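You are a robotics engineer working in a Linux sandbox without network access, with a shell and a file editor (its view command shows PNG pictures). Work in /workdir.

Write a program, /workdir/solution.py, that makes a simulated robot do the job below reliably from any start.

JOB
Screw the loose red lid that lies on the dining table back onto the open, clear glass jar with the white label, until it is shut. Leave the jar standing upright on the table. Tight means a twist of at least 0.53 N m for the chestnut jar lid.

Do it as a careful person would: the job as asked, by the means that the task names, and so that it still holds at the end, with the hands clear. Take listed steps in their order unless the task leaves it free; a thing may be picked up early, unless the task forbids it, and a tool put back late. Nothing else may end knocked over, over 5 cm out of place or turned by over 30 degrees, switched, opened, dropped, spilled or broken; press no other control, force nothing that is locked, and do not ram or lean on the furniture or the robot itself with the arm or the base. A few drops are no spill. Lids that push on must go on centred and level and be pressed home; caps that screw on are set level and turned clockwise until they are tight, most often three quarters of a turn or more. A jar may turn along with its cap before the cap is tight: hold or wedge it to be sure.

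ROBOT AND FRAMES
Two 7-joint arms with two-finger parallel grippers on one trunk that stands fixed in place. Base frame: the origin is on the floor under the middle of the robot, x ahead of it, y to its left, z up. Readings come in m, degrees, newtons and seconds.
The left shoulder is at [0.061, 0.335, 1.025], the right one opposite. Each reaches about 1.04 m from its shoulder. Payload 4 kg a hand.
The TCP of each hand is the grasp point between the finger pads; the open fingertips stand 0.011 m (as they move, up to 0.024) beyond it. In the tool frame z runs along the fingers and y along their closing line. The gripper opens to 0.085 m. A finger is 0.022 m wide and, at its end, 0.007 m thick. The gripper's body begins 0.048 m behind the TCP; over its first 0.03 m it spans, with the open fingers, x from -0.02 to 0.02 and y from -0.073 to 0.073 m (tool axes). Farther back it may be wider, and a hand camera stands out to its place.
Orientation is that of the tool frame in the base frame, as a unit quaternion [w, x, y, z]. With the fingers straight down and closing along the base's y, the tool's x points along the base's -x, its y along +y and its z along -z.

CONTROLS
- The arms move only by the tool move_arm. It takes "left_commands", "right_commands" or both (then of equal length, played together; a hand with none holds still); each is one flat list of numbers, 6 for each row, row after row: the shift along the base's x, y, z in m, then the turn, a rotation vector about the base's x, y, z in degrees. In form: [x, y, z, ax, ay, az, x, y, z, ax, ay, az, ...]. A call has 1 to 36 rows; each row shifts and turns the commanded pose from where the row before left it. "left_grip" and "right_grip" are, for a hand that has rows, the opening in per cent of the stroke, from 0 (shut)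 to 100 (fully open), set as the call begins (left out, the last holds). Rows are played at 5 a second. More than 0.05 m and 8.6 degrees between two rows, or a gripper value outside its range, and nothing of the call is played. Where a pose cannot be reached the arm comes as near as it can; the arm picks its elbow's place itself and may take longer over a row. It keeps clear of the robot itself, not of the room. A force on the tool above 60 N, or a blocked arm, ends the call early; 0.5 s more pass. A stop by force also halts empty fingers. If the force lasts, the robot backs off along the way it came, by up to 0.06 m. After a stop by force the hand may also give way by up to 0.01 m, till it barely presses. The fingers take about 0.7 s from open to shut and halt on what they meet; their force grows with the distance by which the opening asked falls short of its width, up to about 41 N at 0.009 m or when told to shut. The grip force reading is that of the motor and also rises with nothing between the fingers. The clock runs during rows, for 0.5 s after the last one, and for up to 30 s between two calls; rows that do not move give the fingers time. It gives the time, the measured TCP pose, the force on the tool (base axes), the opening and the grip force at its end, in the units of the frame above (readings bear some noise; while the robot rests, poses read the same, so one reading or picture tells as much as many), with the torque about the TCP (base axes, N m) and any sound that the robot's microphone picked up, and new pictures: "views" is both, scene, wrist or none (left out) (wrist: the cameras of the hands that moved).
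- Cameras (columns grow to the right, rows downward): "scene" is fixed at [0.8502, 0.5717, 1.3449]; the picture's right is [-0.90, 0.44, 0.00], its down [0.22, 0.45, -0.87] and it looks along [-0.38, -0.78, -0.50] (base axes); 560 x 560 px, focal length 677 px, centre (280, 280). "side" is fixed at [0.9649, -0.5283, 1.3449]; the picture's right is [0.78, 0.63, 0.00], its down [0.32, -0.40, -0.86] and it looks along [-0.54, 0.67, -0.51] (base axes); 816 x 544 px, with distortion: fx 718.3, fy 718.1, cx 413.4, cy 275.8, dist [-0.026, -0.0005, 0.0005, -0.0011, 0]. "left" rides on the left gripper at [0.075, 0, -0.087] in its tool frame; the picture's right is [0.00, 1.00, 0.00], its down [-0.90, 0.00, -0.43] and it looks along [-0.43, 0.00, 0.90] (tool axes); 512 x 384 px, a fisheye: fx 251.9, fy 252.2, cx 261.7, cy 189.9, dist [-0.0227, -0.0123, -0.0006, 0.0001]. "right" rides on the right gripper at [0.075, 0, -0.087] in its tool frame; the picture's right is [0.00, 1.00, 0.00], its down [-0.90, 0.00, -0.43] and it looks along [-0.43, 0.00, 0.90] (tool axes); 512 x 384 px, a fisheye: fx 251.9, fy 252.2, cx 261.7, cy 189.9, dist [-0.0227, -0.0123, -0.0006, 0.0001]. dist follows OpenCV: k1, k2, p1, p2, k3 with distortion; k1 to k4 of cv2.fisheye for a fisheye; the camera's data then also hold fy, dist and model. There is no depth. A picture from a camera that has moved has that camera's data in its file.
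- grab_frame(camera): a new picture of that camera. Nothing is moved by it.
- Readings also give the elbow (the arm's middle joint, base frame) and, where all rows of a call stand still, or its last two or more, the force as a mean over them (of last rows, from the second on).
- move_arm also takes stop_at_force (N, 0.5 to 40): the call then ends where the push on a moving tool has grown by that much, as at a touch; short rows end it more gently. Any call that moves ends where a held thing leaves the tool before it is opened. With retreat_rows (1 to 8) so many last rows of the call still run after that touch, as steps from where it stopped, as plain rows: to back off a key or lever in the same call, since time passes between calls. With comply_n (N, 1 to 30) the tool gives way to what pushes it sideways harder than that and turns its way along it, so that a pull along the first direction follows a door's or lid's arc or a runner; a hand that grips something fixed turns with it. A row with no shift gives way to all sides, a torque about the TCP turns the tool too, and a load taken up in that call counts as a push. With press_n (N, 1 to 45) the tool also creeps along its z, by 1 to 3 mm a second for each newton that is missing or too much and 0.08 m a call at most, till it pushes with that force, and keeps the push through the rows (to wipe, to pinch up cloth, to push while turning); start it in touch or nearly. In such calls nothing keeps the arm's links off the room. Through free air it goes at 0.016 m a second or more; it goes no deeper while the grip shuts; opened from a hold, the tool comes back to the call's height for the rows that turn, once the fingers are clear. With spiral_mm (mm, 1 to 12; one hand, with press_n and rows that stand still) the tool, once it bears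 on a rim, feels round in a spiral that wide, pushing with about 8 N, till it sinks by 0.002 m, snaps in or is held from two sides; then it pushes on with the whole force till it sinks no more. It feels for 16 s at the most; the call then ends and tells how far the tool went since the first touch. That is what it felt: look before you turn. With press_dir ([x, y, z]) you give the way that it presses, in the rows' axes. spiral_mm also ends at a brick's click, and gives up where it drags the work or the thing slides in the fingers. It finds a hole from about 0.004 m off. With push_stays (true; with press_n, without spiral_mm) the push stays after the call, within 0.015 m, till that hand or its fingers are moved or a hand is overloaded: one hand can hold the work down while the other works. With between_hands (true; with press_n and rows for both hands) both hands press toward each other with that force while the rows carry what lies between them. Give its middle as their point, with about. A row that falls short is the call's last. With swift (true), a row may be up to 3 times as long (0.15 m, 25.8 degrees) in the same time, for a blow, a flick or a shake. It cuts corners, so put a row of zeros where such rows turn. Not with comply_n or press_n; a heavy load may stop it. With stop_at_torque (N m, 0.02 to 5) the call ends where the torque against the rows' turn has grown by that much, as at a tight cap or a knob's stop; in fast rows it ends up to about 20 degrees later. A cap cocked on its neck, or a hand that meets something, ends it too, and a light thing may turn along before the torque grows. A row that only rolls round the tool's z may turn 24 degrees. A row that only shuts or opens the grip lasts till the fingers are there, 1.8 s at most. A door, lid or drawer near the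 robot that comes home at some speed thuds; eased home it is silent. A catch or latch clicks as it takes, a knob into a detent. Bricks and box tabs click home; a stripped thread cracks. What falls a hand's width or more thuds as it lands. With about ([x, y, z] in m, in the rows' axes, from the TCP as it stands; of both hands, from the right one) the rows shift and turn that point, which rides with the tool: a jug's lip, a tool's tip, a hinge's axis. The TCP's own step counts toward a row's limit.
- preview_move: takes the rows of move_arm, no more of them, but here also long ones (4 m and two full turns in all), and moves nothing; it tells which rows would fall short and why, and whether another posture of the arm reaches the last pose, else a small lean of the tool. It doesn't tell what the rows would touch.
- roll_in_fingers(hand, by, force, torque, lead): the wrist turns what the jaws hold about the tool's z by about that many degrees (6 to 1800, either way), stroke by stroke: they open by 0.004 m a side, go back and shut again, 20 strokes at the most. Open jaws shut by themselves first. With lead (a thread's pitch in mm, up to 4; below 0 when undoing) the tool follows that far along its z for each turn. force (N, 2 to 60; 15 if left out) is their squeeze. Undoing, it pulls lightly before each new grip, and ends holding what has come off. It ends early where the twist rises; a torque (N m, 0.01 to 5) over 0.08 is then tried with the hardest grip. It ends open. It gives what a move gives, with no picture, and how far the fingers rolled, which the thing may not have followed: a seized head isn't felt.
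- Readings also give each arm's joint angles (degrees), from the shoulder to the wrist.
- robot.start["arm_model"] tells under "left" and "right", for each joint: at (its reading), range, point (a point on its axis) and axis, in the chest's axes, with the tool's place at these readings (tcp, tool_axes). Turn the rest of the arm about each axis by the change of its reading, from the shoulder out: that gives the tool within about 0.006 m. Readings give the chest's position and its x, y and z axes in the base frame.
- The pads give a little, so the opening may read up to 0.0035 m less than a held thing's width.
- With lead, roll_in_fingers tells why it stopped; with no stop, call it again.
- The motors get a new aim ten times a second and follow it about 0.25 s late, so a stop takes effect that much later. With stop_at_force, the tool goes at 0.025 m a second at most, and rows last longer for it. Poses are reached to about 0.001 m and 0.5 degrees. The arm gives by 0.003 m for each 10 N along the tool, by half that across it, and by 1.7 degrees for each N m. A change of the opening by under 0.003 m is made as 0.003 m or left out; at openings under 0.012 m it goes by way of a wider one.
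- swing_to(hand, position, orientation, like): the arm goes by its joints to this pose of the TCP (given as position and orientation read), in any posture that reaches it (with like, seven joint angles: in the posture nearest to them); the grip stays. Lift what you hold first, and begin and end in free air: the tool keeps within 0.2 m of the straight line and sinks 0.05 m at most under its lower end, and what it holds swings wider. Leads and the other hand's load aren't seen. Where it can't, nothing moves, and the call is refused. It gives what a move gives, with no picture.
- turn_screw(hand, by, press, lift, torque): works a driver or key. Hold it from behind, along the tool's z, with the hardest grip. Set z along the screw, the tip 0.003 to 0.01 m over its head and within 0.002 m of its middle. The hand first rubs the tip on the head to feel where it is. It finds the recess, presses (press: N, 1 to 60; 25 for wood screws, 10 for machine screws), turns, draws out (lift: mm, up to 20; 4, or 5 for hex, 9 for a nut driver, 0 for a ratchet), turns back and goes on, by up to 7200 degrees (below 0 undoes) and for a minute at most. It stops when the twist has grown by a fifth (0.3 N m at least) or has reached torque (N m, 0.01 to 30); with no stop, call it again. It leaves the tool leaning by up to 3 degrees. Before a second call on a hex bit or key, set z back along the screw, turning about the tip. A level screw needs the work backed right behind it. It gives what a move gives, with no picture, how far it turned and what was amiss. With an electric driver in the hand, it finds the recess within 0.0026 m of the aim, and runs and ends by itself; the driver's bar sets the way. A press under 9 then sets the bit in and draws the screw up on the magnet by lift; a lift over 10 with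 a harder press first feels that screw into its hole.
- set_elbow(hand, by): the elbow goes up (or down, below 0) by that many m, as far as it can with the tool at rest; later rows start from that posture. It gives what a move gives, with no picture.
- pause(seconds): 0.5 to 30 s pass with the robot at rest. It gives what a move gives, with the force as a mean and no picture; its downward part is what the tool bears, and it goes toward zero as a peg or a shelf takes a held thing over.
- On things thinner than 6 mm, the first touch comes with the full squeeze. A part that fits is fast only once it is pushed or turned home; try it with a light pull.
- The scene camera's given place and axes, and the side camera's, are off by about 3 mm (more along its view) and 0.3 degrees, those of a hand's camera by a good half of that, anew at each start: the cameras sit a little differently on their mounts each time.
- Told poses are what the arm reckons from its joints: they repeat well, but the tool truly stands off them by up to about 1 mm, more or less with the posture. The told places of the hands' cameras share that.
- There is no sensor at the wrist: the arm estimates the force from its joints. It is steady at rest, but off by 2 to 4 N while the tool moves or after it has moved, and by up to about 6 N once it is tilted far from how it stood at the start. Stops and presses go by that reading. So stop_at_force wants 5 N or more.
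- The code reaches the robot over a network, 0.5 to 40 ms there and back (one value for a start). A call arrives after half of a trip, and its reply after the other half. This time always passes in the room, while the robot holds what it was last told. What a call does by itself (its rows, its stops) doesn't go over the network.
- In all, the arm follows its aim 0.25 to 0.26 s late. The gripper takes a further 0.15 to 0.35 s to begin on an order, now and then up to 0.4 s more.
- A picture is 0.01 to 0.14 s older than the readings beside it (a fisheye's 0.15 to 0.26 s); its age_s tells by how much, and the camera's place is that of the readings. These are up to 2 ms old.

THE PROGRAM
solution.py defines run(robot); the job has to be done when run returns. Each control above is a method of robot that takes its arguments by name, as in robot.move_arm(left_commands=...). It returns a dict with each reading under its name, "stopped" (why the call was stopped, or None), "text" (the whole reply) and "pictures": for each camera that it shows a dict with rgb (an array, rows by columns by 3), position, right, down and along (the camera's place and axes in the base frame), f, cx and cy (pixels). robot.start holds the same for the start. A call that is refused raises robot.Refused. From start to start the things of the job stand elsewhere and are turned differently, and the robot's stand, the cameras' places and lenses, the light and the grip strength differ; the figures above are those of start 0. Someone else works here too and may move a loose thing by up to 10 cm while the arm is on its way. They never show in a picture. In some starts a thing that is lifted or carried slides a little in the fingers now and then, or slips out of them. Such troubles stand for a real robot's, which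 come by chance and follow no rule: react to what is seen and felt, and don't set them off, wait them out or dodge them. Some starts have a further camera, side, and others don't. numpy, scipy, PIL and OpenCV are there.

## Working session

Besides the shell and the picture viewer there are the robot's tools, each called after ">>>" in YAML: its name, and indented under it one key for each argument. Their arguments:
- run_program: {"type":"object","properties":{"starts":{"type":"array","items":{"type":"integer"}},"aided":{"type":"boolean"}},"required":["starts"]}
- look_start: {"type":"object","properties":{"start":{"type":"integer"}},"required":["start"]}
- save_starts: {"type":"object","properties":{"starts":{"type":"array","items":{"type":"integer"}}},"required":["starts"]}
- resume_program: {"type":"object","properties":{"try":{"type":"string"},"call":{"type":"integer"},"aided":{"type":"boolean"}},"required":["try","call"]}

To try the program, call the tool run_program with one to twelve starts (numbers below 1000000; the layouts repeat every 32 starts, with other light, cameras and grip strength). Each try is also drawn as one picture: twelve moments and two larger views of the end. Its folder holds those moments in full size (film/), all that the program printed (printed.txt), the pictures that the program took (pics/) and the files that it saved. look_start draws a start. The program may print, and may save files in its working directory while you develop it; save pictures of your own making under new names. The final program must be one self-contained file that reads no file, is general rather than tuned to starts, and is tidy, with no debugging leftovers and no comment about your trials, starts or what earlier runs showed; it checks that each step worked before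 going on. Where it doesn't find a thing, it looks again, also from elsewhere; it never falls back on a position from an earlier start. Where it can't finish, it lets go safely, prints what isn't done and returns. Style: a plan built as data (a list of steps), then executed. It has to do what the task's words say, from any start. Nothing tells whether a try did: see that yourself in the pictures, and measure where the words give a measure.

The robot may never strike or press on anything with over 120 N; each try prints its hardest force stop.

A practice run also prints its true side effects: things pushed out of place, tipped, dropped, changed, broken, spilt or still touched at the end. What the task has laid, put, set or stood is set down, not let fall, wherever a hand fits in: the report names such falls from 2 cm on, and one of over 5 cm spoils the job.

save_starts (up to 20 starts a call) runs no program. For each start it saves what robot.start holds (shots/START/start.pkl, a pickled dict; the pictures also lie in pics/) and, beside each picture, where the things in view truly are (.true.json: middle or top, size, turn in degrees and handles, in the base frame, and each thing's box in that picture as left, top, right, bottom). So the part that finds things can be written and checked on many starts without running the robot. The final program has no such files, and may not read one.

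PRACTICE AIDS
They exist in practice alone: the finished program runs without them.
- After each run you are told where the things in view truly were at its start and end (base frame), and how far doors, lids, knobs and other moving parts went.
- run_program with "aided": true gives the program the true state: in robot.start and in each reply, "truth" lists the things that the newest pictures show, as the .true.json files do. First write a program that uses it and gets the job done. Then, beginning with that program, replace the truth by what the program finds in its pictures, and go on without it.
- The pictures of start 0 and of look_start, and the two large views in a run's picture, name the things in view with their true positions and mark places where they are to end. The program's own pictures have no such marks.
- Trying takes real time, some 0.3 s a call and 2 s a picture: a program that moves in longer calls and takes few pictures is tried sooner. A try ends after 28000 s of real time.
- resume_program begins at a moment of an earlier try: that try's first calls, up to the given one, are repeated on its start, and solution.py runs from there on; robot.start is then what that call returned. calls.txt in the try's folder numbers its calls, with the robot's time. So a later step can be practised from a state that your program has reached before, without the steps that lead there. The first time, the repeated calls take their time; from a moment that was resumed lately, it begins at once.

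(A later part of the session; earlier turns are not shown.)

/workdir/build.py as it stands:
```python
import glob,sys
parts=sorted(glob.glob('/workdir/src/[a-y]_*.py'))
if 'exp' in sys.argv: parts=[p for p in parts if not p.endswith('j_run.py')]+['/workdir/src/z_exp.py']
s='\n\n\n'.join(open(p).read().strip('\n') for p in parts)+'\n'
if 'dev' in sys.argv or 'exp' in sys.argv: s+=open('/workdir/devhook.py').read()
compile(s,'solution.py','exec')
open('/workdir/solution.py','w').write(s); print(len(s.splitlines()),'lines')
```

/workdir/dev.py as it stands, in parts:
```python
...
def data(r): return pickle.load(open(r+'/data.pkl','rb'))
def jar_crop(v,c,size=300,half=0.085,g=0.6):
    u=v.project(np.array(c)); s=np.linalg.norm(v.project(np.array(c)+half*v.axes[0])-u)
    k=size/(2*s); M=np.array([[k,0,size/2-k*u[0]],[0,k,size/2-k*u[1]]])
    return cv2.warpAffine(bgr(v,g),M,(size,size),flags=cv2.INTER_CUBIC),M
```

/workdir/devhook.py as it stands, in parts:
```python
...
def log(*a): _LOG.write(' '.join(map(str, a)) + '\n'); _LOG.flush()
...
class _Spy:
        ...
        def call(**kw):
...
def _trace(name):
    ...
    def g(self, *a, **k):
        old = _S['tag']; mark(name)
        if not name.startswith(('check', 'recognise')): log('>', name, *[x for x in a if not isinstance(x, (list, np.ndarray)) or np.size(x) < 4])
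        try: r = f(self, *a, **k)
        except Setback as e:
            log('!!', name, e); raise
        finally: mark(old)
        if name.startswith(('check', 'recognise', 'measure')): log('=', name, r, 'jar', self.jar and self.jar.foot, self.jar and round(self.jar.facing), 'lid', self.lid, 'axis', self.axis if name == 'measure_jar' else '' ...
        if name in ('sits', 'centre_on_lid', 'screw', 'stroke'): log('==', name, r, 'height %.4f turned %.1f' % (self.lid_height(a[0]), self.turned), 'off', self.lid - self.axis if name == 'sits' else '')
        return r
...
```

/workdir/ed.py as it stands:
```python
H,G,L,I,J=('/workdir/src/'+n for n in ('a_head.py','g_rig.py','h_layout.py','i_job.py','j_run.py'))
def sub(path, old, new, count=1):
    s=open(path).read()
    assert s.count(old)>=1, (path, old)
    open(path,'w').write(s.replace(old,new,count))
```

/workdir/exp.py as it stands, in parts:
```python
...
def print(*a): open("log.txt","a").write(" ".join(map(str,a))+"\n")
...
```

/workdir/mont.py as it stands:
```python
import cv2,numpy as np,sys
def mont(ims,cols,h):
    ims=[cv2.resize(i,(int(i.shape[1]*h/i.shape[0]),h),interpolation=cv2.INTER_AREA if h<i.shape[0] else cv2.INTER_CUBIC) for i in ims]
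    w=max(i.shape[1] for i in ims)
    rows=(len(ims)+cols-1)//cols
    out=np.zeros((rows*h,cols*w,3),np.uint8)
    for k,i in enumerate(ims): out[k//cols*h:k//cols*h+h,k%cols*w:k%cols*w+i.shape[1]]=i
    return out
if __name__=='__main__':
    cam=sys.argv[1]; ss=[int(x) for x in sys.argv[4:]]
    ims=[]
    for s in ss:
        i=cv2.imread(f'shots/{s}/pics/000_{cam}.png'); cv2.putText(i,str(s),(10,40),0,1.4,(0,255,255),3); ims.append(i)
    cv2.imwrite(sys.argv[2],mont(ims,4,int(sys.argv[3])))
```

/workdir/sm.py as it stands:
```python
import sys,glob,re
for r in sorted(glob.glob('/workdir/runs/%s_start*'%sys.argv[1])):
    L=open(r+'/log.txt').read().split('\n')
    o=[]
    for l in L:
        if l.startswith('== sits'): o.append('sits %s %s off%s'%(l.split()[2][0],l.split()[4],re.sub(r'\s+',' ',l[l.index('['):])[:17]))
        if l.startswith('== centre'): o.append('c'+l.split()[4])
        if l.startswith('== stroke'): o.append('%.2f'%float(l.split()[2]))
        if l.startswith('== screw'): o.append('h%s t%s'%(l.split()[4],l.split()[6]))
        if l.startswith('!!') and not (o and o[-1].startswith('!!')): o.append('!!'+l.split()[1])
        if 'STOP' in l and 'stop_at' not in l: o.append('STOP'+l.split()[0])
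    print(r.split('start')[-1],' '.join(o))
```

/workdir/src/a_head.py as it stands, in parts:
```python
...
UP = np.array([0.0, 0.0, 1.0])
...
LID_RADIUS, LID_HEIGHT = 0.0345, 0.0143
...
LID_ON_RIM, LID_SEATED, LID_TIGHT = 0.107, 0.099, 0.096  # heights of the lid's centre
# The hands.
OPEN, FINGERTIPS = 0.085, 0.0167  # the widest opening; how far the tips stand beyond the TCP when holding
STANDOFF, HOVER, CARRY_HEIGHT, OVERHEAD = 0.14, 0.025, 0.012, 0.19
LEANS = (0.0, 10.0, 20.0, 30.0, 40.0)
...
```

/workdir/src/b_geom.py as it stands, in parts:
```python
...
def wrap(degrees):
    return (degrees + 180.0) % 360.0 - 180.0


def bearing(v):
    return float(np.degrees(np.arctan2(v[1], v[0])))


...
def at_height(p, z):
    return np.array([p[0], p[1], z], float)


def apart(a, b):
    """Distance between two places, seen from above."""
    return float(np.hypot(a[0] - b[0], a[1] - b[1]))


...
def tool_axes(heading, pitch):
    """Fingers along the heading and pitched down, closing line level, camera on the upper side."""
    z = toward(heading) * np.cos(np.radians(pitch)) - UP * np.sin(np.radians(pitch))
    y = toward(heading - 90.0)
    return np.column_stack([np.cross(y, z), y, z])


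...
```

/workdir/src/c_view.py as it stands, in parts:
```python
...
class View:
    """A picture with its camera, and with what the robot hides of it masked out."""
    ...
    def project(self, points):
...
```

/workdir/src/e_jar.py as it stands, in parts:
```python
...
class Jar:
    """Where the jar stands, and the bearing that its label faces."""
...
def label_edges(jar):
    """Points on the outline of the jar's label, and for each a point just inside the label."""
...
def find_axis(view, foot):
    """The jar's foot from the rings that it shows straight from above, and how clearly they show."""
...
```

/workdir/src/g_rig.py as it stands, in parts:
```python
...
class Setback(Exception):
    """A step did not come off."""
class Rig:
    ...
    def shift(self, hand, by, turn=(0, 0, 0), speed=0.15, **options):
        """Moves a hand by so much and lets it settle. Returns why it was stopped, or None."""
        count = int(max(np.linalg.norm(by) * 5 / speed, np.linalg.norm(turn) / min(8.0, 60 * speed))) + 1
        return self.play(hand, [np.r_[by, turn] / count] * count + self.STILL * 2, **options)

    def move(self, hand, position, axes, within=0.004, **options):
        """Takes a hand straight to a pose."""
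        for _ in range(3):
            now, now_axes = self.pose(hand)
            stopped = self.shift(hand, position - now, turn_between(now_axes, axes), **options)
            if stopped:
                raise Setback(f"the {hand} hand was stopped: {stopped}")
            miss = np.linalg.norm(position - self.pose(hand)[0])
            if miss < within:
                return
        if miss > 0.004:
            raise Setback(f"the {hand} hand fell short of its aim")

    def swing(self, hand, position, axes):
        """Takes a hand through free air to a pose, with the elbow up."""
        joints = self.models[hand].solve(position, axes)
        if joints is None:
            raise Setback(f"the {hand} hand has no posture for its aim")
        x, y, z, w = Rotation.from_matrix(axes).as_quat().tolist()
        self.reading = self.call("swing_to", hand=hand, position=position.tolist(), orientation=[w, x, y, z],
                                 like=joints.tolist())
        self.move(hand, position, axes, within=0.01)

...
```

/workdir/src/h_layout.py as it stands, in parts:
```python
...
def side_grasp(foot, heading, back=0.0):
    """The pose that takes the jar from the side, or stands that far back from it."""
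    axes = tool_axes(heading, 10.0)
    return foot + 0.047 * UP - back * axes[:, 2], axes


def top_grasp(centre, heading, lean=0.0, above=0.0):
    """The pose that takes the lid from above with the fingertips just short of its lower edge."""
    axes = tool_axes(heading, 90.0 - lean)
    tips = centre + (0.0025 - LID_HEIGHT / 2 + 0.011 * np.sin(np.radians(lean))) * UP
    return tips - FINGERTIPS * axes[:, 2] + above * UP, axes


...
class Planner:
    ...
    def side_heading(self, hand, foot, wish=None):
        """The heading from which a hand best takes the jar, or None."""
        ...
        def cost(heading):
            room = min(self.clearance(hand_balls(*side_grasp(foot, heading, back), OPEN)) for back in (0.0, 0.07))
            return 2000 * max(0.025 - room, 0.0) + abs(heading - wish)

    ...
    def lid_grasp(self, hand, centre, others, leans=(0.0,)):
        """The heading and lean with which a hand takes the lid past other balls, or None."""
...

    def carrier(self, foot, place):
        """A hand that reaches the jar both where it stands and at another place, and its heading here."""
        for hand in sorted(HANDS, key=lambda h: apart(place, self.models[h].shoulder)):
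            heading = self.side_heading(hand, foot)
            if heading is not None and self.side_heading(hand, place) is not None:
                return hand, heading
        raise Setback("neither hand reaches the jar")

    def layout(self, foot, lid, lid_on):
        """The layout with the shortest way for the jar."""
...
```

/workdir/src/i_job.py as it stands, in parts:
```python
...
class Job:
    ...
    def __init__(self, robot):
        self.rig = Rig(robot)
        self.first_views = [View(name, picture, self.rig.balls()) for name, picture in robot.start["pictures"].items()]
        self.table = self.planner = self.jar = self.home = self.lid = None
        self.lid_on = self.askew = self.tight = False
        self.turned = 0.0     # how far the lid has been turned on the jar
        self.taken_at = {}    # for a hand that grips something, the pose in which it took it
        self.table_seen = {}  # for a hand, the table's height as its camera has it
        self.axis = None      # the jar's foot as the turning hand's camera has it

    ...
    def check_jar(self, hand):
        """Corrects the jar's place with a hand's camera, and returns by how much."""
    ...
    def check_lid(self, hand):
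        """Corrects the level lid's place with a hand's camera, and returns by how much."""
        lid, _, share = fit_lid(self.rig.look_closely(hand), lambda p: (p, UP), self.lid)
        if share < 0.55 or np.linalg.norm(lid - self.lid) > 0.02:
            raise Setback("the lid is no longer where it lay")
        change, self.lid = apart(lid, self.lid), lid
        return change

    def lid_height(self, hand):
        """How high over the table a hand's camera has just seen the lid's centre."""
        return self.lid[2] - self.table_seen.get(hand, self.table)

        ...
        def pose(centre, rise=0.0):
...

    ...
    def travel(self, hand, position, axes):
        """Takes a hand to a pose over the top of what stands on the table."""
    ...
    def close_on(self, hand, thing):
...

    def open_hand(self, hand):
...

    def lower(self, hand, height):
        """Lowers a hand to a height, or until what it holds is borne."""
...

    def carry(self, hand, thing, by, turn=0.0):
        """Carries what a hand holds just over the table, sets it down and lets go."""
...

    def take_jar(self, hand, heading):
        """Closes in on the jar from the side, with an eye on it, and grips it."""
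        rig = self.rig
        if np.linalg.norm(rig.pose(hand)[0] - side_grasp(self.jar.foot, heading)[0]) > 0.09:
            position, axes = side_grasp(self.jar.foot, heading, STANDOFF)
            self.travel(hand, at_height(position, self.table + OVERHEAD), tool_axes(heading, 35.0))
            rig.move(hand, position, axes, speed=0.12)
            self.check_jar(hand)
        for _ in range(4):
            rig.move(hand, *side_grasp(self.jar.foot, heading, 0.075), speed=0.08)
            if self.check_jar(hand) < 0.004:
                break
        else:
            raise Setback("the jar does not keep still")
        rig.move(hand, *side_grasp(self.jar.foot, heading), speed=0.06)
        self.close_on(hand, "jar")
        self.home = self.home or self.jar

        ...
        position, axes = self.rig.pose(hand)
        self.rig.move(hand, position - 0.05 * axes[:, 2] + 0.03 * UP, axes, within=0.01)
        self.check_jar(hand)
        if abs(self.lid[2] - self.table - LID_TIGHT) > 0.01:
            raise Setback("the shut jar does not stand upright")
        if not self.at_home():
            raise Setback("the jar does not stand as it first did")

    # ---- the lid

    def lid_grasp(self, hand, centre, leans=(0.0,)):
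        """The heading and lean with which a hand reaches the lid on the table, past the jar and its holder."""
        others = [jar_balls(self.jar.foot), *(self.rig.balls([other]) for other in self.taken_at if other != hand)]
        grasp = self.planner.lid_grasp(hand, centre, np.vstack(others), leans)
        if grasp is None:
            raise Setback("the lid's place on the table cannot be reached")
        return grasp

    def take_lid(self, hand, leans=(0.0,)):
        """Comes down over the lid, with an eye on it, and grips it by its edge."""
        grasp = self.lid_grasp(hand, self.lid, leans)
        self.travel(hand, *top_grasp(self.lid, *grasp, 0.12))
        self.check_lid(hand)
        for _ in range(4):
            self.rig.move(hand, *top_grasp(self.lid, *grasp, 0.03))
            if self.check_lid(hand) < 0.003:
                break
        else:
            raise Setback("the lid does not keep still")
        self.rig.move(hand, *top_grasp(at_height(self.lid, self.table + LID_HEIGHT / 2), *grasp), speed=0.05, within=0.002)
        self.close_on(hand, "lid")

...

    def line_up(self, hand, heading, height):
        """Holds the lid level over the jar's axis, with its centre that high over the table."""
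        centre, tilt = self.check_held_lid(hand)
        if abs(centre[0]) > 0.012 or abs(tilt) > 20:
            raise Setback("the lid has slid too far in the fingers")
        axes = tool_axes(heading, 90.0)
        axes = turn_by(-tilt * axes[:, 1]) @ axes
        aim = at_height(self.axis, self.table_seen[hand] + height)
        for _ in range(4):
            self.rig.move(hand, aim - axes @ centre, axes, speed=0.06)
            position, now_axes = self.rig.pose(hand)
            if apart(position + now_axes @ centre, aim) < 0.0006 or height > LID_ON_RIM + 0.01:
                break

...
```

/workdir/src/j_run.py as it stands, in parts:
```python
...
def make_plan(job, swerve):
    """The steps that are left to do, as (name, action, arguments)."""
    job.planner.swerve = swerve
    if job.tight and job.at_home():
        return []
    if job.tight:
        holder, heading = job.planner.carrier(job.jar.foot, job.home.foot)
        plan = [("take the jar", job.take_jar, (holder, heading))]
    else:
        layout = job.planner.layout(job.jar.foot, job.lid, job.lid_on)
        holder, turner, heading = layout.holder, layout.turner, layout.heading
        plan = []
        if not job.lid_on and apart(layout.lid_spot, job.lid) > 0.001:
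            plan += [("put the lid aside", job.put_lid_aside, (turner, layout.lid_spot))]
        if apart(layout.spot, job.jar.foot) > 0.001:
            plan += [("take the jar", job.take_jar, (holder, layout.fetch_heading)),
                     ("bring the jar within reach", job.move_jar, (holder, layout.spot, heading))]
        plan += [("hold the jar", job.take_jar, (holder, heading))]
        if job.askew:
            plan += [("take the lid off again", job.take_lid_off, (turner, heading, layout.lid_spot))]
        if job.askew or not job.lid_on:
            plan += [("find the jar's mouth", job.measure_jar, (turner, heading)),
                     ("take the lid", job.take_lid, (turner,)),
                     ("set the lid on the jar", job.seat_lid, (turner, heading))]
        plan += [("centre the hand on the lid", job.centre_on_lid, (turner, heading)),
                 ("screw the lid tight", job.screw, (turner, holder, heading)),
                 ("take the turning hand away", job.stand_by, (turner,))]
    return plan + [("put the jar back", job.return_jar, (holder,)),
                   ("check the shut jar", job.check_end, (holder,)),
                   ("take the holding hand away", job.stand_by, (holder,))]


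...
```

```bash
cd /workdir && python3 - <<'E'
exec(open('/workdir/ed.py').read())
s=open(I).read()
a=s.index('    def take_jar(self, hand, heading):'); b=s.index('    # ---- the lid')
s=s[:a]+'''    def approach_jar(self, hand, heading):
        """Brings an open hand up to the jar from the side, with an eye on it."""
        rig = self.rig
        position, axes = rig.pose(hand)
        if np.linalg.norm(position - side_grasp(self.jar.foot, heading)[0]) > 0.10 or abs(wrap(bearing(axes[:, 2]) - heading)) > 50:
            position, axes = side_grasp(self.jar.foot, heading, STANDOFF)
            self.travel(hand, at_height(position, self.table + OVERHEAD), tool_axes(heading, 35.0))
            rig.move(hand, position, axes, speed=0.12)
            self.check_jar(hand)
        for _ in range(4):
            rig.move(hand, *side_grasp(self.jar.foot, heading, CLOSE_BY), speed=0.08)
            if self.check_jar(hand) < 0.004:
                return
        raise Setback("the jar does not keep still")

    def take_jar(self, hand, heading):
        self.approach_jar(hand, heading)
        self.rig.move(hand, *side_grasp(self.jar.foot, heading), speed=0.06)
        self.close_on(hand, "jar")
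        self.home = self.home or self.jar

    def release_jar(self, hand, heading):
        self.open_hand(hand)
        self.approach_jar(hand, heading)

    def move_jar(self, hand, place, heading):
        """Carries the gripped jar to a place, where the hand has that heading, and lets go."""
        turn = wrap(heading - bearing(self.rig.pose(hand)[1][:, 2]))
        self.carry(hand, "jar", place - self.jar.foot, turn)
        self.jar = Jar(at_height(place, self.table), wrap(self.jar.facing + turn))
        if self.lid_on:
            self.lid = at_height(place, self.lid[2])

    def at_home(self, degrees=22):
        return apart(self.jar.foot, self.home.foot) < 0.025 and abs(wrap(self.jar.facing - self.home.facing)) < degrees

    def return_jar(self, hand):
        """Puts the shut jar back where and as it first stood, and sees that it stands upright."""
        for _ in range(2):
            if not self.at_home(12):
                here, there = self.planner.headings(hand, self.jar, self.home)
                self.take_jar(hand, here)
                self.move_jar(hand, self.home.foot, there)
                self.approach_jar(hand, there)
        if abs(self.lid_height(hand) - LID_TIGHT) > 0.01:
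            raise Setback("the shut jar does not stand upright")
        if not self.at_home():
            raise Setback("the jar does not stand as it first did")

'''+s[b:]
a=s.index('    def take_lid(self, hand, leans=(0.0,)):'); b=s.index('    def line_up(')
s=s[:a]+'''    def approach_lid(self, hand, leans):
        """Brings an open hand down over the lid, with an eye on it. Returns the grasp's heading and lean."""
        grasp = self.lid_grasp(hand, self.lid, leans)
        position, axes = top_grasp(self.lid, *grasp, 0.12)
        self.travel(hand, position, axes)
        self.check_lid(hand)
        for _ in range(4):
            self.rig.move(hand, *top_grasp(self.lid, *grasp, 0.03))
            if self.check_lid(hand) < 0.003:
                return grasp
        raise Setback("the lid does not keep still")

    def feel_table(self, hand):
        """Measures the table's height by a light touch of the fingertips on either side of the lid."""
        heading, lean = self.approach_lid(hand, LEANS)
        self.rig.move(hand, *top_grasp(self.lid, heading, lean, 0.004), speed=0.08)
        self.lower(hand, self.lid[2] - 0.012)
        position, axes = self.rig.pose(hand)
        table = position[2] + OPEN_FINGERTIPS * axes[2, 2] - FINGER_HALF_WIDTH * abs(axes[2, 0])
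        self.rig.shift(hand, 0.03 * UP)
        if abs(self.lid[2] - LID_HEIGHT / 2 - table) > 0.009:
            raise Setback("the table was not felt where it was seen")
        self.table = self.planner.table = table
        self.jar, self.table_felt = Jar(at_height(self.jar.foot, table), self.jar.facing), True

    def take_lid(self, hand, leans=(0.0,)):
        """Grips the lid on the table by its edge."""
        grasp = self.approach_lid(hand, leans)
        self.rig.move(hand, *top_grasp(at_height(self.lid, self.table + LID_HEIGHT / 2), *grasp), speed=0.05, within=0.002)
        self.close_on(hand, "lid")

    def put_lid_aside(self, hand, place):
        self.take_lid(hand, LEANS)
        self.carry(hand, "lid", place - self.lid)
        self.lid = at_height(place, self.lid[2])
        self.rig.shift(hand, 0.06 * UP)
        self.check_lid(hand)

'''+s[b:]
s=s.replace('self.lid_on = self.askew = self.tight = False','self.table_felt = self.lid_on = self.askew = self.tight = False')
s=s.replace('''        position, axes = top_grasp(self.lid, *grasp, 0.12)
        self.travel(hand, position, axes)
        self.check_lid(hand)
''','''        if np.linalg.norm(self.rig.pose(hand)[0] - self.lid) > 0.06:
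            self.travel(hand, *top_grasp(self.lid, *grasp, 0.12))
            self.check_lid(hand)
''')
open(I,'w').write(s)
sub(H,'OPEN, FINGERTIPS = 0.085, 0.0167  # the widest opening; how far the tips stand beyond the TCP when holding',
 'OPEN, FINGER_HALF_WIDTH = 0.085, 0.011\nFINGERTIPS, OPEN_FINGERTIPS = 0.0167, 0.011  # how far the tips stand beyond the TCP, holding and open')
sub(H,'STANDOFF, HOVER, CARRY_HEIGHT, OVERHEAD = 0.14, 0.025, 0.012, 0.19','STANDOFF, CLOSE_BY = 0.14, 0.075  # how far back from its grasp a hand looks at the jar\nHOVER, CARRY_HEIGHT, OVERHEAD = 0.025, 0.012, 0.19')
sub(L,'0.011 * np.sin','FINGER_HALF_WIDTH * np.sin')
sub(L,'for back in (0.0, 0.07))','for back in (0.0, CLOSE_BY))')
sub(L,'''    def carrier(self''','''    def headings(self, hand, jar, goal):
        """The headings with which a hand takes the jar and sets it down, so that it stands as the goal does."""
        turn = np.clip(wrap(goal.facing - jar.facing), -60, 60)
        there = self.side_heading(hand, goal.foot)
        here = None if there is None else self.side_heading(hand, jar.foot, there - turn)
        if here is None:
            raise Setback("the jar cannot be carried to its first place")
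        turned = self.side_heading(hand, goal.foot, here + turn)
        return here, there if turned is None else turned

    def carrier(self''')
sub(G,'''        self.reading = self.call("swing_to", hand=hand, position=position.tolist(), orientation=[w, x, y, z],
                                 like=joints.tolist())
''','''        for _ in range(3):
            with suppress(Setback):
                self.reading = self.call("swing_to", hand=hand, position=position.tolist(), orientation=[w, x, y, z],
                                         like=joints.tolist())
                break
        else:
            raise Setback(f"the {hand} hand found no way to its aim")
''')
sub(J,'''        plan = [("take the jar", job.take_jar, (holder, heading))]''','''        plan = [("come up to the jar", job.approach_jar, (holder, heading))]''')
sub(J,'''        plan = []
        if not job.lid_on and apart(layout.lid_spot, job.lid) > 0.001:
            plan += [("put the lid aside", job.put_lid_aside, (turner, layout.lid_spot))]
''','''        plan = [] if job.table_felt else [("feel the table's height", job.feel_table, (turner,))]
        if not job.lid_on and apart(layout.lid_spot, job.lid) > 0.001:
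            plan += [("put the lid aside", job.put_lid_aside, (turner, layout.lid_spot))]
        if plan:
            plan += [("make room for the other hand", job.stand_by, (turner,))]
''')
sub(J,'''(turner,))]
    return plan + [("put the jar back", job.return_jar, (holder,)),
                   ("check the shut jar", job.check_end, (holder,)),
''','''(turner,)),
                 ("let go of the jar", job.release_jar, (holder, heading))]
    return plan + [("put the jar back", job.return_jar, (holder,)),
''')
sub('/workdir/devhook.py',"        if name in ('sits',","        if name == 'feel_table': log('== table', self.table)\n        if name == 'return_jar': log('== home', self.home, self.jar, self.lid_height(a[0]))\n        if name in ('sits',")
sub('/workdir/sm.py',"        if l.startswith('== centre')","        if l.startswith('== table'): o.append('tab%.4f'%float(l.split()[2]))\n        if l.startswith('> move_jar'): o.append('mv')\n        if l.startswith('== centre')")
sub('/workdir/sm.py',"    print(r.split","    T=[re.findall(r'jar \\[(.*?)\\] y(-?\\d+)',l) for l in L]; T=[t[0] for t in T if t]\n    g=[re.findall(r'jar \\[(.*?)\\] y(-?\\d+)',L[i-1]) for i,l in enumerate(L) if l.startswith(('> move_jar','> measure_jar'))]; g=[t[0] for t in g if t]\n    if g: o.append('home d%.0fmm %d°'%(1e3*sum((a-b)**2 for a,b in zip(eval(g[0][0]),eval(T[-1][0])))**.5,(int(T[-1][1])-int(g[0][1])+180)%360-180))\n    print(r.split")
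E
python3 build.py dev; python3 sm.py 016
```

```text
1254 lines
0 !!check_jar mv sits T 0.0993 off[-0.0003 0.0003 0 c0.0998 0.14 -0.01 0.09 1.07 h0.0965 t270.3 mv home d6mm -9°
11 sits T 0.0997 off[0.0003 0.0003 0. c0.0998 -0.05 0.01 0.12 1.28 h0.0968 t274.9 home d0mm -3°
24 mv !!check_jar sits T 0.0992 off[-0.0002 -0.0005  c0.0996 0.07 0.18 0.18 1.04 h0.0965 t269.0 mv home d3mm -1°
36 mv !!check_jar home d271mm 15°
41 !!check_jar mv sits T 0.0997 off[ 0.0002 -0.0002  c0.0997 0.23 -0.03 0.11 1.18 h0.0965 t273.7 mv home d1mm -1°
7 !!take_jar mv sits T 0.0997 off[-0. -0.0002 0.09 c0.1001 0.00 0.07 0.08 1.06 h0.0968 t277.7 mv home d0mm -20°
```

>>> run_program:
  starts: [2,10,17,18,19,20,22,23]
  aided: true

```text
start 2: the program ran to its end; ended at 241 s after 171 calls; force stops 0; side effects: none; picture: runs/019_start2/film.png
truly, at the start (base frame, m): chestnut jar middle [0.761, -0.086, 0.8], turned 151.0 degrees; chestnut jar lid middle [0.742, 0.036, 0.757], turned -45.0 degrees
truly, at the end (base frame, m): chestnut jar middle [0.833, -0.14, 0.8], turned 148.0 degrees; chestnut jar lid middle [0.833, -0.14, 0.846], turned 27.0 degrees
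truly, parts that move: cartridge lock lever slides from 0 (shut) to 24 (open) mm: 0 at the start, 0 to 0 on the way, 0 at the end; table stove knob turns from 0 (shut) to 140 (open) degrees: 0 at the start, 0 to 0 on the way, 0 at the end; cartridge cover turns from 0 (shut) to 110 (open) degrees: -0 at the start, -0 to -0 on the way, -0 at the end
Setback - take the jar: the jar is no longer where it stood
Done: the lid is tight and the jar stands in its place.

start 10: the program ran to its end; ended at 238 s after 162 calls; force stops 0; side effects: none; picture: runs/019_start10/film.png
truly, at the start (base frame, m): chestnut jar middle [0.904, -0.048, 0.8], turned 146.0 degrees
truly, at the end (base frame, m): chestnut jar middle [0.899, -0.049, 0.8], turned 129.0 degrees; chestnut jar lid middle [0.899, -0.049, 0.846], turned -23.0 degrees; cartridge lock lever middle [0.816, 0.289, 0.808], slid to 0.0 (shut 0.0, open 0.024)
truly, parts that move: cartridge lock lever slides from 0 (shut) to 24 (open) mm: 0 at the start, 0 to 0 on the way, 0 at the end; table stove knob turns from 0 (shut) to 140 (open) degrees: 0 at the start, 0 to 0 on the way, 0 at the end; cartridge cover turns from 0 (shut) to 110 (open) degrees: -0 at the start, -0 to -0 on the way, -0 at the end
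Done: the lid is tight and the jar stands in its place.

start 17: the program ran to its end; ended at 262 s after 191 calls; force stops 0; side effects: none; picture: runs/019_start17/film.png
truly, at the start (base frame, m): chestnut jar middle [0.832, -0.112, 0.8], turned 92.0 degrees
truly, at the end (base frame, m): chestnut jar middle [0.83, -0.109, 0.8], turned 83.0 degrees; chestnut jar lid middle [0.83, -0.109, 0.846], turned 20.0 degrees
truly, parts that move: cartridge lock lever slides from 0 (shut) to 24 (open) mm: 0 at the start, 0 to 0 on the way, 0 at the end; table stove knob turns from 0 (shut) to 140 (open) degrees: 0 at the start, 0 to 0 on the way, 0 at the end; cartridge cover turns from 0 (shut) to 110 (open) degrees: -0 at the start, -0 to -0 on the way, -0 at the end
Setback - put the lid aside: the left hand was stopped: stopped in row 8 (left hand): the held thing left the tool; the commanded pose is now the measured one
Done: the lid is tight and the jar stands in its place.

start 18: the program ran to its end; ended at 231 s after 163 calls; force stops 0; side effects: none; picture: runs/019_start18/film.png
truly, at the start (base frame, m): chestnut jar middle [0.784, -0.151, 0.8], turned 90.0 degrees; chestnut jar lid middle [0.672, 0.035, 0.757], turned -45.0 degrees
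truly, at the end (base frame, m): chestnut jar middle [0.833, -0.195, 0.8], turned 80.0 degrees; chestnut jar lid middle [0.833, -0.195, 0.846], turned 38.0 degrees; cartridge lock lever middle [0.816, 0.218, 0.808], slid to 0.0 (shut 0.0, open 0.024)
truly, parts that move: cartridge lock lever slides from 0 (shut) to 24 (open) mm: 0 at the start, 0 to 0 on the way, 0 at the end; table stove knob turns from 0 (shut) to 140 (open) degrees: 0 at the start, 0 to 0 on the way, 0 at the end; cartridge cover turns from 0 (shut) to 110 (open) degrees: -0 at the start, -0 to -0 on the way, -0 at the end
Setback - take the jar: the jar is no longer where it stood
Done: the lid is tight and the jar stands in its place.

start 19: the program ran to its end; ended at 220 s after 147 calls; force stops 0; side effects: none; picture: runs/019_start19/film.png
truly, at the start (base frame, m): chestnut jar middle [0.933, -0.094, 0.8], turned 143.0 degrees
truly, at the end (base frame, m): chestnut jar middle [0.935, -0.093, 0.8], turned 112.0 degrees
truly, parts that move: cartridge lock lever slides from 0 (shut) to 24 (open) mm: 0 at the start, 0 to 0 on the way, 0 at the end; table stove knob turns from 0 (shut) to 140 (open) degrees: 0 at the start, 0 to 0 on the way, 0 at the end; cartridge cover turns from 0 (shut) to 110 (open) degrees: -0 at the start, -0 to -0 on the way, -0 at the end
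Done: the lid is tight and the jar stands in its place.

start 20: the program ran to its end; ended at 280 s after 196 calls; force stops 0; side effects: none; picture: runs/019_start20/film.png
truly, at the start (base frame, m): chestnut jar middle [0.897, -0.07, 0.8], turned 148.0 degrees; chestnut jar lid middle [0.636, 0.212, 0.757], turned -45.0 degrees
truly, at the end (base frame, m): chestnut jar middle [0.88, -0.02, 0.8], turned 132.0 degrees; chestnut jar lid middle [0.88, -0.02, 0.846], turned 86.0 degrees; cartridge lock lever middle [0.781, 0.395, 0.808], slid to 0.0 (shut 0.0, open 0.024)
truly, parts that move: cartridge lock lever slides from 0 (shut) to 24 (open) mm: 0 at the start, 0 to 0 on the way, 0 at the end; table stove knob turns from 0 (shut) to 140 (open) degrees: 0 at the start, 0 to 0 on the way, 0 at the end; cartridge cover turns from 0 (shut) to 110 (open) degrees: -0 at the start, -0 to -0 on the way, -0 at the end
Setback - take the jar: the jar is no longer where it stood
Setback - find the jar's mouth: the jar's mouth could not be made out
Done: the lid is tight and the jar stands in its place.

start 22: the program ran to its end; ended at 217 s after 153 calls; force stops 0; side effects: none; picture: runs/019_start22/film.png
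truly, at the start (base frame, m): chestnut jar middle [0.828, 0.038, 0.8], turned -1.0 degrees
truly, at the end (base frame, m): chestnut jar middle [0.83, 0.038, 0.8], turned 2.0 degrees; chestnut jar lid middle [0.83, 0.038, 0.846], turned 52.0 degrees
truly, parts that move: cartridge lock lever slides from 0 (shut) to 24 (open) mm: 0 at the start, 0 to 0 on the way, 0 at the end; table stove knob turns from 0 (shut) to 140 (open) degrees: 0 at the start, 0 to 0 on the way, 0 at the end; cartridge cover turns from 0 (shut) to 110 (open) degrees: -0 at the start, -0 to -0 on the way, -0 at the end
Done: the lid is tight and the jar stands in its place.

start 23: the program ran to its end; ended at 243 s after 180 calls; force stops 0; side effects: none; picture: runs/019_start23/film.png
truly, at the start (base frame, m): chestnut jar middle [0.885, -0.174, 0.8], turned 26.0 degrees
truly, at the end (base frame, m): chestnut jar middle [0.97, -0.21, 0.8], turned 24.0 degrees
truly, parts that move: cartridge lock lever slides from 0 (shut) to 24 (open) mm: 0 at the start, 0 to 0 on the way, 0 at the end; table stove knob turns from 0 (shut) to 140 (open) degrees: 0 at the start, 0 to 0 on the way, 0 at the end; cartridge cover turns from 0 (shut) to 110 (open) degrees: -0 at the start, -0 to -0 on the way, -0 at the end
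Setback - take the jar: the jar is no longer where it stood
Done: the lid is tight and the jar stands in its place.
```

```bash
cd /workdir && python3 sm.py 019; for s in 19 10 20; do echo "== $s"; grep -E -B1 "^(= check_jar|== home)" runs/019_start$s/log.txt | grep -E "^=|grab" | sed -E 's/.*(jar \[[^]]*\] y-?[0-9]+).*/   T \1/; s/lid.*//; s/np.float64//g' | cut -c1-170 | paste - - | cut -c1-200; done; grep -A4 "> feel_table" -A16 runs/019_start2/log.txt | grep move_ | cut -c1-200 | tail -4; grep -B9 -m1 '!! measure' runs/019_start20/log.txt | cut -c1-200
```

```text
10 tab0.7496 mv sits T 0.1000 off[-0.0003 -0.0004  c0.1003 -0.06 0.22 -0.02 1.03 h0.0973 t282.8 mv home d5mm -17°
17 tab0.7497 STOP#23 !!carry mv sits T 0.0993 off[-0.0005 -0.0009  c0.0994 0.11 0.12 0.12 1.03 h0.0965 t277.6 mv home d3mm -10°
18 tab0.7498 !!check_jar mv sits T 0.1000 off[ 0.0004 -0.0007  c0.0999 -0.05 0.04 0.10 1.02 h0.0968 t264.2 mv home d0mm -3°
19 tab0.7497 mv sits T 0.0998 off[-0.0006 -0. 0.09 c0.1003 0.10 -0.07 0.18 1.03 h0.0969 t275.6 mv home d3mm -30°
2 tab0.7494 !!check_jar mv sits T 0.1016 off[ 0.0002 -0. 0.09 c0.0992 0.12 0.08 0.03 1.08 h0.0962 t270.1 mv home d0mm -7°
20 tab0.7498 !!check_jar mv !!measure_jar sits T 0.0990 off[-0.0003 -0. 0.09 c0.0990 0.01 0.01 0.11 1.00 h0.0958 t278.9 mv home d1mm -14°
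22 tab0.7496 mv sits T 0.0989 off[-0.0003 -0.0002  c0.0991 0.15 -0.23 0.23 1.19 h0.0959 t273.6 mv home d2mm 2°
23 tab0.7497 !!check_jar mv sits T 0.0995 off[ 0.0001 -0.0009  c0.0997 0.05 0.04 0.03 1.01 h0.0966 t263.7 mv home d1mm -2°
== 19
   T jar [0.933, -0.094, 0.8] y143	= check_jar 0.002823818171559062 jar [ 0.9372 -0.0919  0.7497] -37 
   T jar [0.933, -0.094, 0.8] y143	= check_jar 0.0019165845018200842 jar [ 0.9356 -0.0931  0.7497] -37 
   T jar [0.698, 0.097, 0.8] y158	= check_jar 0.0021378143987975384 jar [0.7    0.0979 0.7497] -2 
   T jar [0.697, 0.095, 0.8] y146	= check_jar 0.002812737614752707 jar [0.6975 0.0965 0.7497] -2 
   T jar [0.697, 0.095, 0.8] y146	= check_jar 0.0008186305185688719 jar [0.6976 0.0957 0.7497] -2 
   T jar [0.935, -0.093, 0.8] y112	= check_jar 0.0011695382424274602 jar [ 0.9361 -0.092   0.7497] -37 
== home Jar(foot=array([ 0.9356, -0.0931,  0.7497]), facing=(-36.8295045648635)) Jar(foot=array([ 0.9361, -0.092 ,  0.7497]), facing=(-37.08356133536836)) 0.0970782569675	
== 10
   T jar [0.904, -0.048, 0.8] y146	= check_jar 0.003834282351321074 jar [ 0.8986 -0.0487  0.7496] -24 
   T jar [0.904, -0.048, 0.8] y146	= check_jar 0.0005604359176661248 jar [ 0.899  -0.0491  0.7496] -22 
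   T jar [0.689, 0.057, 0.8] y159	= check_jar 0.0005989687145838577 jar [0.6846 0.0555 0.7496] -8 
   T jar [0.688, 0.056, 0.8] y144	= check_jar 0.0031774193692952696 jar [0.6873 0.0572 0.7496] -8 
   T jar [0.688, 0.056, 0.8] y144	= check_jar 0.00026682214586644436 jar [0.6871 0.057  0.7496] -8 
   T jar [0.899, -0.049, 0.8] y129	= check_jar 0.0005121534782323155 jar [ 0.8995 -0.049   0.7496] -23 
== home Jar(foot=array([ 0.899 , -0.0491,  0.7496]), facing=(-22.473540424861)) Jar(foot=array([ 0.8995, -0.049 ,  0.7496]), facing=(-22.72437403203594)) 0.09331462334646	
== 20
   T jar [0.897, -0.07, 0.8] y148	= check_jar 0.005794426348682439 jar [ 0.903  -0.0684  0.7498] -33 
   T jar [0.879, -0.02, 0.8] y146	= check_jar 0.005629747635574473 jar [ 0.8854 -0.0186  0.7498] -33 
   T jar [0.879, -0.02, 0.8] y146	= check_jar 0.00092514603637638 jar [ 0.8845 -0.0188  0.7498] -34 
   T jar [0.695, 0.097, 0.8] y159	= check_jar 0.0014735409971057566 jar [0.6995 0.0986 0.7498] -21 
   T jar [0.695, 0.097, 0.8] y159	= check_jar 0.0034371619273591263 jar [0.7002 0.0985 0.7498] -21 
   T jar [0.695, 0.097, 0.8] y159	= check_jar 0.0007028642462164084 jar [0.6996 0.0982 0.7498] -21 
   T jar [0.695, 0.096, 0.8] y145	= check_jar 0.0010722676155325963 jar [0.6987 0.0989 0.7498] -21 
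   T jar [0.695, 0.096, 0.8] y145	= check_jar 0.0009902058781307854 jar [0.6994 0.0981 0.7498] -21 
   T jar [0.88, -0.02, 0.8] y132	= check_jar 0.0007116550508285218 jar [ 0.8852 -0.0191  0.7498] -34 
== home Jar(foot=array([ 0.8845, -0.0188,  0.7498]), facing=(-34.14657663685324)) Jar(foot=array([ 0.8852, -0.0191,  0.7498]), facing=(-34.02288756267333)) 0.096005629659	
  #14 t30.6 move_   d[ -0.    0.2 -23.8   0.1  -0.1  -0.3] n4 l p[0.7393 0.0373 0.7708] hd-24.0 pt79.9 rl-0.4 F[-0.9  2.2  0.7] T[-0.23 -0.2  -0.07] w0.0853   jar [0.761, -0.086, 0.8] y151 t0 | jar li
  #15 t32.4 move_ {'stop_at_force': 10}  d[  0.    0.  -29.9   0.    0.    0. ] n10 l p[0.739  0.037  0.7622] hd-24.1 pt79.7 rl-0.1 F[-0.4  0.4  2.9] T[ 0.12 -0.04 -0.13] w0.0853 STOP stopped in row 6
  #16 t33.6 move_ {'stop_at_force': 10}  d[  0.    0.  -21.3   0.    0.    0. ] n8 l p[0.7396 0.0367 0.7621] hd-23.8 pt80.1 rl0.0 F[-0.9  1.5  2.3] T[-0.1  -0.13 -0.05] w0.0853 STOP stopped in row 4 (
  #17 t35.0 move_   d[ 0.  0. 30.  0.  0.  0.] n4 l p[0.7393 0.0377 0.792 ] hd-23.6 pt80.1 rl-0.1 F[ 0.1  1.7 -1. ] T[-0.34 -0.17 -0.04] w0.0853   jar [0.761, -0.086, 0.8] y151 t0 | jar lid [0.742, 0.
> measure_jar left 34.20710041514652
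  #59 t94.8 move_   d[ 131.  -113.6  -55.2   -6.1   49.3   51.1] n11 l p[0.6373 0.0568 0.9556] hd34.1 pt90.0 rl0.3 F[0.7 0.9 0.2] T[-0.16  0.15 -0.13] w0.0851   jar [0.695, 0.097, 0.8] y159 t0 | jar l
  #60 t94.8 grab_ {'camera': 'left'}    jar [0.695, 0.097, 0.8] y159 t0 | jar lid [0.636, 0.212, 0.757] y-45 t0
  #61 t96.1 move_   d[-3.4 -2.4 -0.8  0.2  0.2  0.1] n3 l p[0.635  0.0546 0.9546] hd34.1 pt90.2 rl-0.2 F[ 1.   1.4 -0.4] T[-0.23  0.19 -0.19] w0.0851   jar [0.695, 0.097, 0.8] y159 t0 | jar lid [0.636
  #62 t96.1 grab_ {'camera': 'left'}    jar [0.695, 0.097, 0.8] y159 t0 | jar lid [0.636, 0.212, 0.757] y-45 t0
  #63 t97.4 move_   d[-3.   0.4  0.2 -0.  -0.3  0.1] n3 l p[0.6313 0.0543 0.9556] hd34.1 pt90.2 rl-0.2 F[ 2.1  0.5 -0.8] T[-0.1   0.28 -0.18] w0.0851   jar [0.695, 0.097, 0.8] y159 t0 | jar lid [0.636
  #64 t97.4 grab_ {'camera': 'left'}    jar [0.695, 0.097, 0.8] y159 t0 | jar lid [0.636, 0.212, 0.757] y-45 t0
  #65 t98.7 move_   d[ 2.6  1.9 -0.8 -0.  -0.3  0.1] n3 l p[0.6341 0.0566 0.9541] hd34.6 pt89.5 rl0.2 F[-0.2  0.2  0. ] T[-0.13 -0.04 -0.12] w0.0851   jar [0.695, 0.097, 0.8] y159 t0 | jar lid [0.636,
  #66 t98.7 grab_ {'camera': 'left'}    jar [0.695, 0.097, 0.8] y159 t0 | jar lid [0.636, 0.212, 0.757] y-45 t0
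!! measure_jar the jar's mouth could not be made out
```

```bash
cd /workdir && cat > t14.py <<'E'
exec(open('dev.py').read())
ims=[]
for r in sorted(glob.glob('runs/01[6-9]_start*')):
    if not os.path.exists(r+'/data.pkl'): continue
    o=[]
    for d in data(r):
        if d['tag']=='measure_jar':
            v=View(d['cam'],d['pic'],d['balls']); c=at_height(d['truth']['chestnut jar']['centre'],0.75)
            ax,cl=find_axis(v,c+[0.002,0.001,0])
            o.append('ax%s cam%s %.1f'%(np.round((ax-c)[:2]*1e3,1),np.round((v.position-ax)[:2]*1e3,1),cl))
            if r.endswith('019_start20') and len(ims)<4: ims.append(jar_crop(v,c+0.05*UP,380,0.075)[0])
    print(r[5:],' | '.join(o))
row=[]
for r,k in (('019_start19',2),('019_start19',3),('019_start10',0),('019_start20',-1)):
    D=[d for d in data('runs/'+r) if d['tag']=='check_jar' and d['cam']=='right']
    d=D[k]; v=View(d['cam'],d['pic'],d['balls']); t=d['truth']['chestnut jar']; c=np.array(t['centre'])
    im,M=jar_crop(v,c,380,0.075)
    for u in v.project(label_edges(Jar(at_height(c,.75),t['yaw']+180))[0])[::2]: cv2.circle(im,tuple(np.round(M@[*u,1]).astype(int).tolist()),1,(0,255,0),-1)
    row.append(im)
cv2.imwrite('/tmp/a.png',np.vstack([np.hstack(ims),np.hstack(row)]))
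E
python3 t14.py
```

```text
016_start0 ax[ 0.6 -0.2] cam[0.3 2.2] 7.3 | ax[0.6 0.2] cam[-0.6 -0.3] 7.4
016_start11 ax[-0.6 -2.2] cam[-1.3  2.2] 7.3 | ax[-0.6 -1.8] cam[ 0.5 -0.3] 6.9
016_start24 ax[ 0.6 -0.2] cam[-1.2 -0. ] 7.5
016_start36 
016_start41 ax[ 0.  -0.6] cam[-2.   0.1] 6.0 | ax[-0.4 -0.4] cam[ 0.6 -0.3] 5.8
016_start7 ax[0.8 3. ] cam[-2.7 -6.9] 4.4 | ax[0.4 2.2] cam[-0.6  1.9] 4.3 | ax[0.4 2.4] cam[ 0.4 -0.2] 4.6
018_start10 ax[2.  1.6] cam[-8.7 -6.2] 4.4 | ax[0.8 1.2] cam[ 1.4 -0.4] 4.4
018_start12 ax[0.  0.6] cam[2.6 0.3] 4.5 | ax[0.  0.6] cam[ 0.8 -0.6] 4.6
018_start13 ax[ 0.6 -0.8] cam[-2.7 -1.2] 4.3 | ax[ 0.  -1.2] cam[2.1 0.7] 4.1 | ax[ 0.4 -0.6] cam[-1.1  0.5] 4.1
018_start14 ax[-2.4 -0.8] cam[ 0.9 -0.2] 6.9
018_start16 ax[ 1.4 -0.8] cam[-2.3 -2.1] 5.5 | ax[ 1.  -0.8] cam[-0.1  0.1] 5.7
018_start2 
018_start36 ax[-1.6 -0.4] cam[ 3.8 -1.3] 6.9 | ax[-1.4 -1. ] cam[-0.9  1.6] 7.7 | ax[-1.2 -0.8] cam[0.1 0.8] 6.9
018_start4 ax[1.4 1. ] cam[-1.8 -2.5] 5.4 | ax[1.4 1.4] cam[0.9 0.6] 4.6
018_start5 ax[1.2 0.6] cam[-1.5 -2.8] 7.0 | ax[1. 1.] cam[-0.2  0. ] 6.7
018_start6 ax[ 0.4 -1. ] cam[-1.7  0.1] 7.0 | ax[ 0.  -0.8] cam[ 0.1 -1.1] 7.1
018_start8 ax[2.4 0.2] cam[-8.1 -5.3] 4.4 | ax[ 0.8 -0.2] cam[0.9 0.4] 4.7
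018_start9 ax[-1.8  0. ] cam[-0.4 -1.5] 5.9 | ax[-2.   0.8] cam[1.6 0.2] 5.4 | ax[-1.8  0.8] cam[-1.4  0.5] 5.5
019_start10 ax[1.6 1.4] cam[-4.4 -5.5] 4.4 | ax[1.  0.6] cam[0.5 1.6] 4.6 | ax[1.4 1. ] cam[-0.1 -0.9] 4.6
019_start17 ax[-0.6  1.6] cam[ 0.7 -2.3] 5.6 | ax[-0.8  1.2] cam[-0.8  0.8] 5.3
019_start18 ax[ 0.6 -0.6] cam[2.7 1.9] 6.8 | ax[ 0.4 -0.6] cam[ 0.5 -1.6] 7.3 | ax[ 0.4 -0.2] cam[-0.1 -0.2] 7.3
019_start19 ax[2.2 1.8] cam[-1.2  0.2] 4.4
019_start2 ax[-1.6  0.6] cam[2.6 1.8] 5.3 | ax[-1.8  0.6] cam[ 0.6 -1.2] 5.5
019_start20 ax[0. 1.] cam[3.6 2. ] 3.8 | ax[-0.2  1.2] cam[ 1.8 -0.6] 4.2 | ax[0.2 1.6] cam[-1.9 -1.2] 4.1 | ax[0.  1.2] cam[-0.5  1.7] 4.1 | ax[0.4 1.8] cam[4.3 1.7] 3.6 | ax[-0.8  2. ] cam[-1.1 -0.4] 4.3
019_start22 ax[1.6 1.8] cam[ 0.7 -0.4] 5.9
019_start23 ax[-0.4  2.4] cam[ 0.3 -3.2] 5.0 | ax[-0.4  3. ] cam[0.2 0. ] 4.8
```

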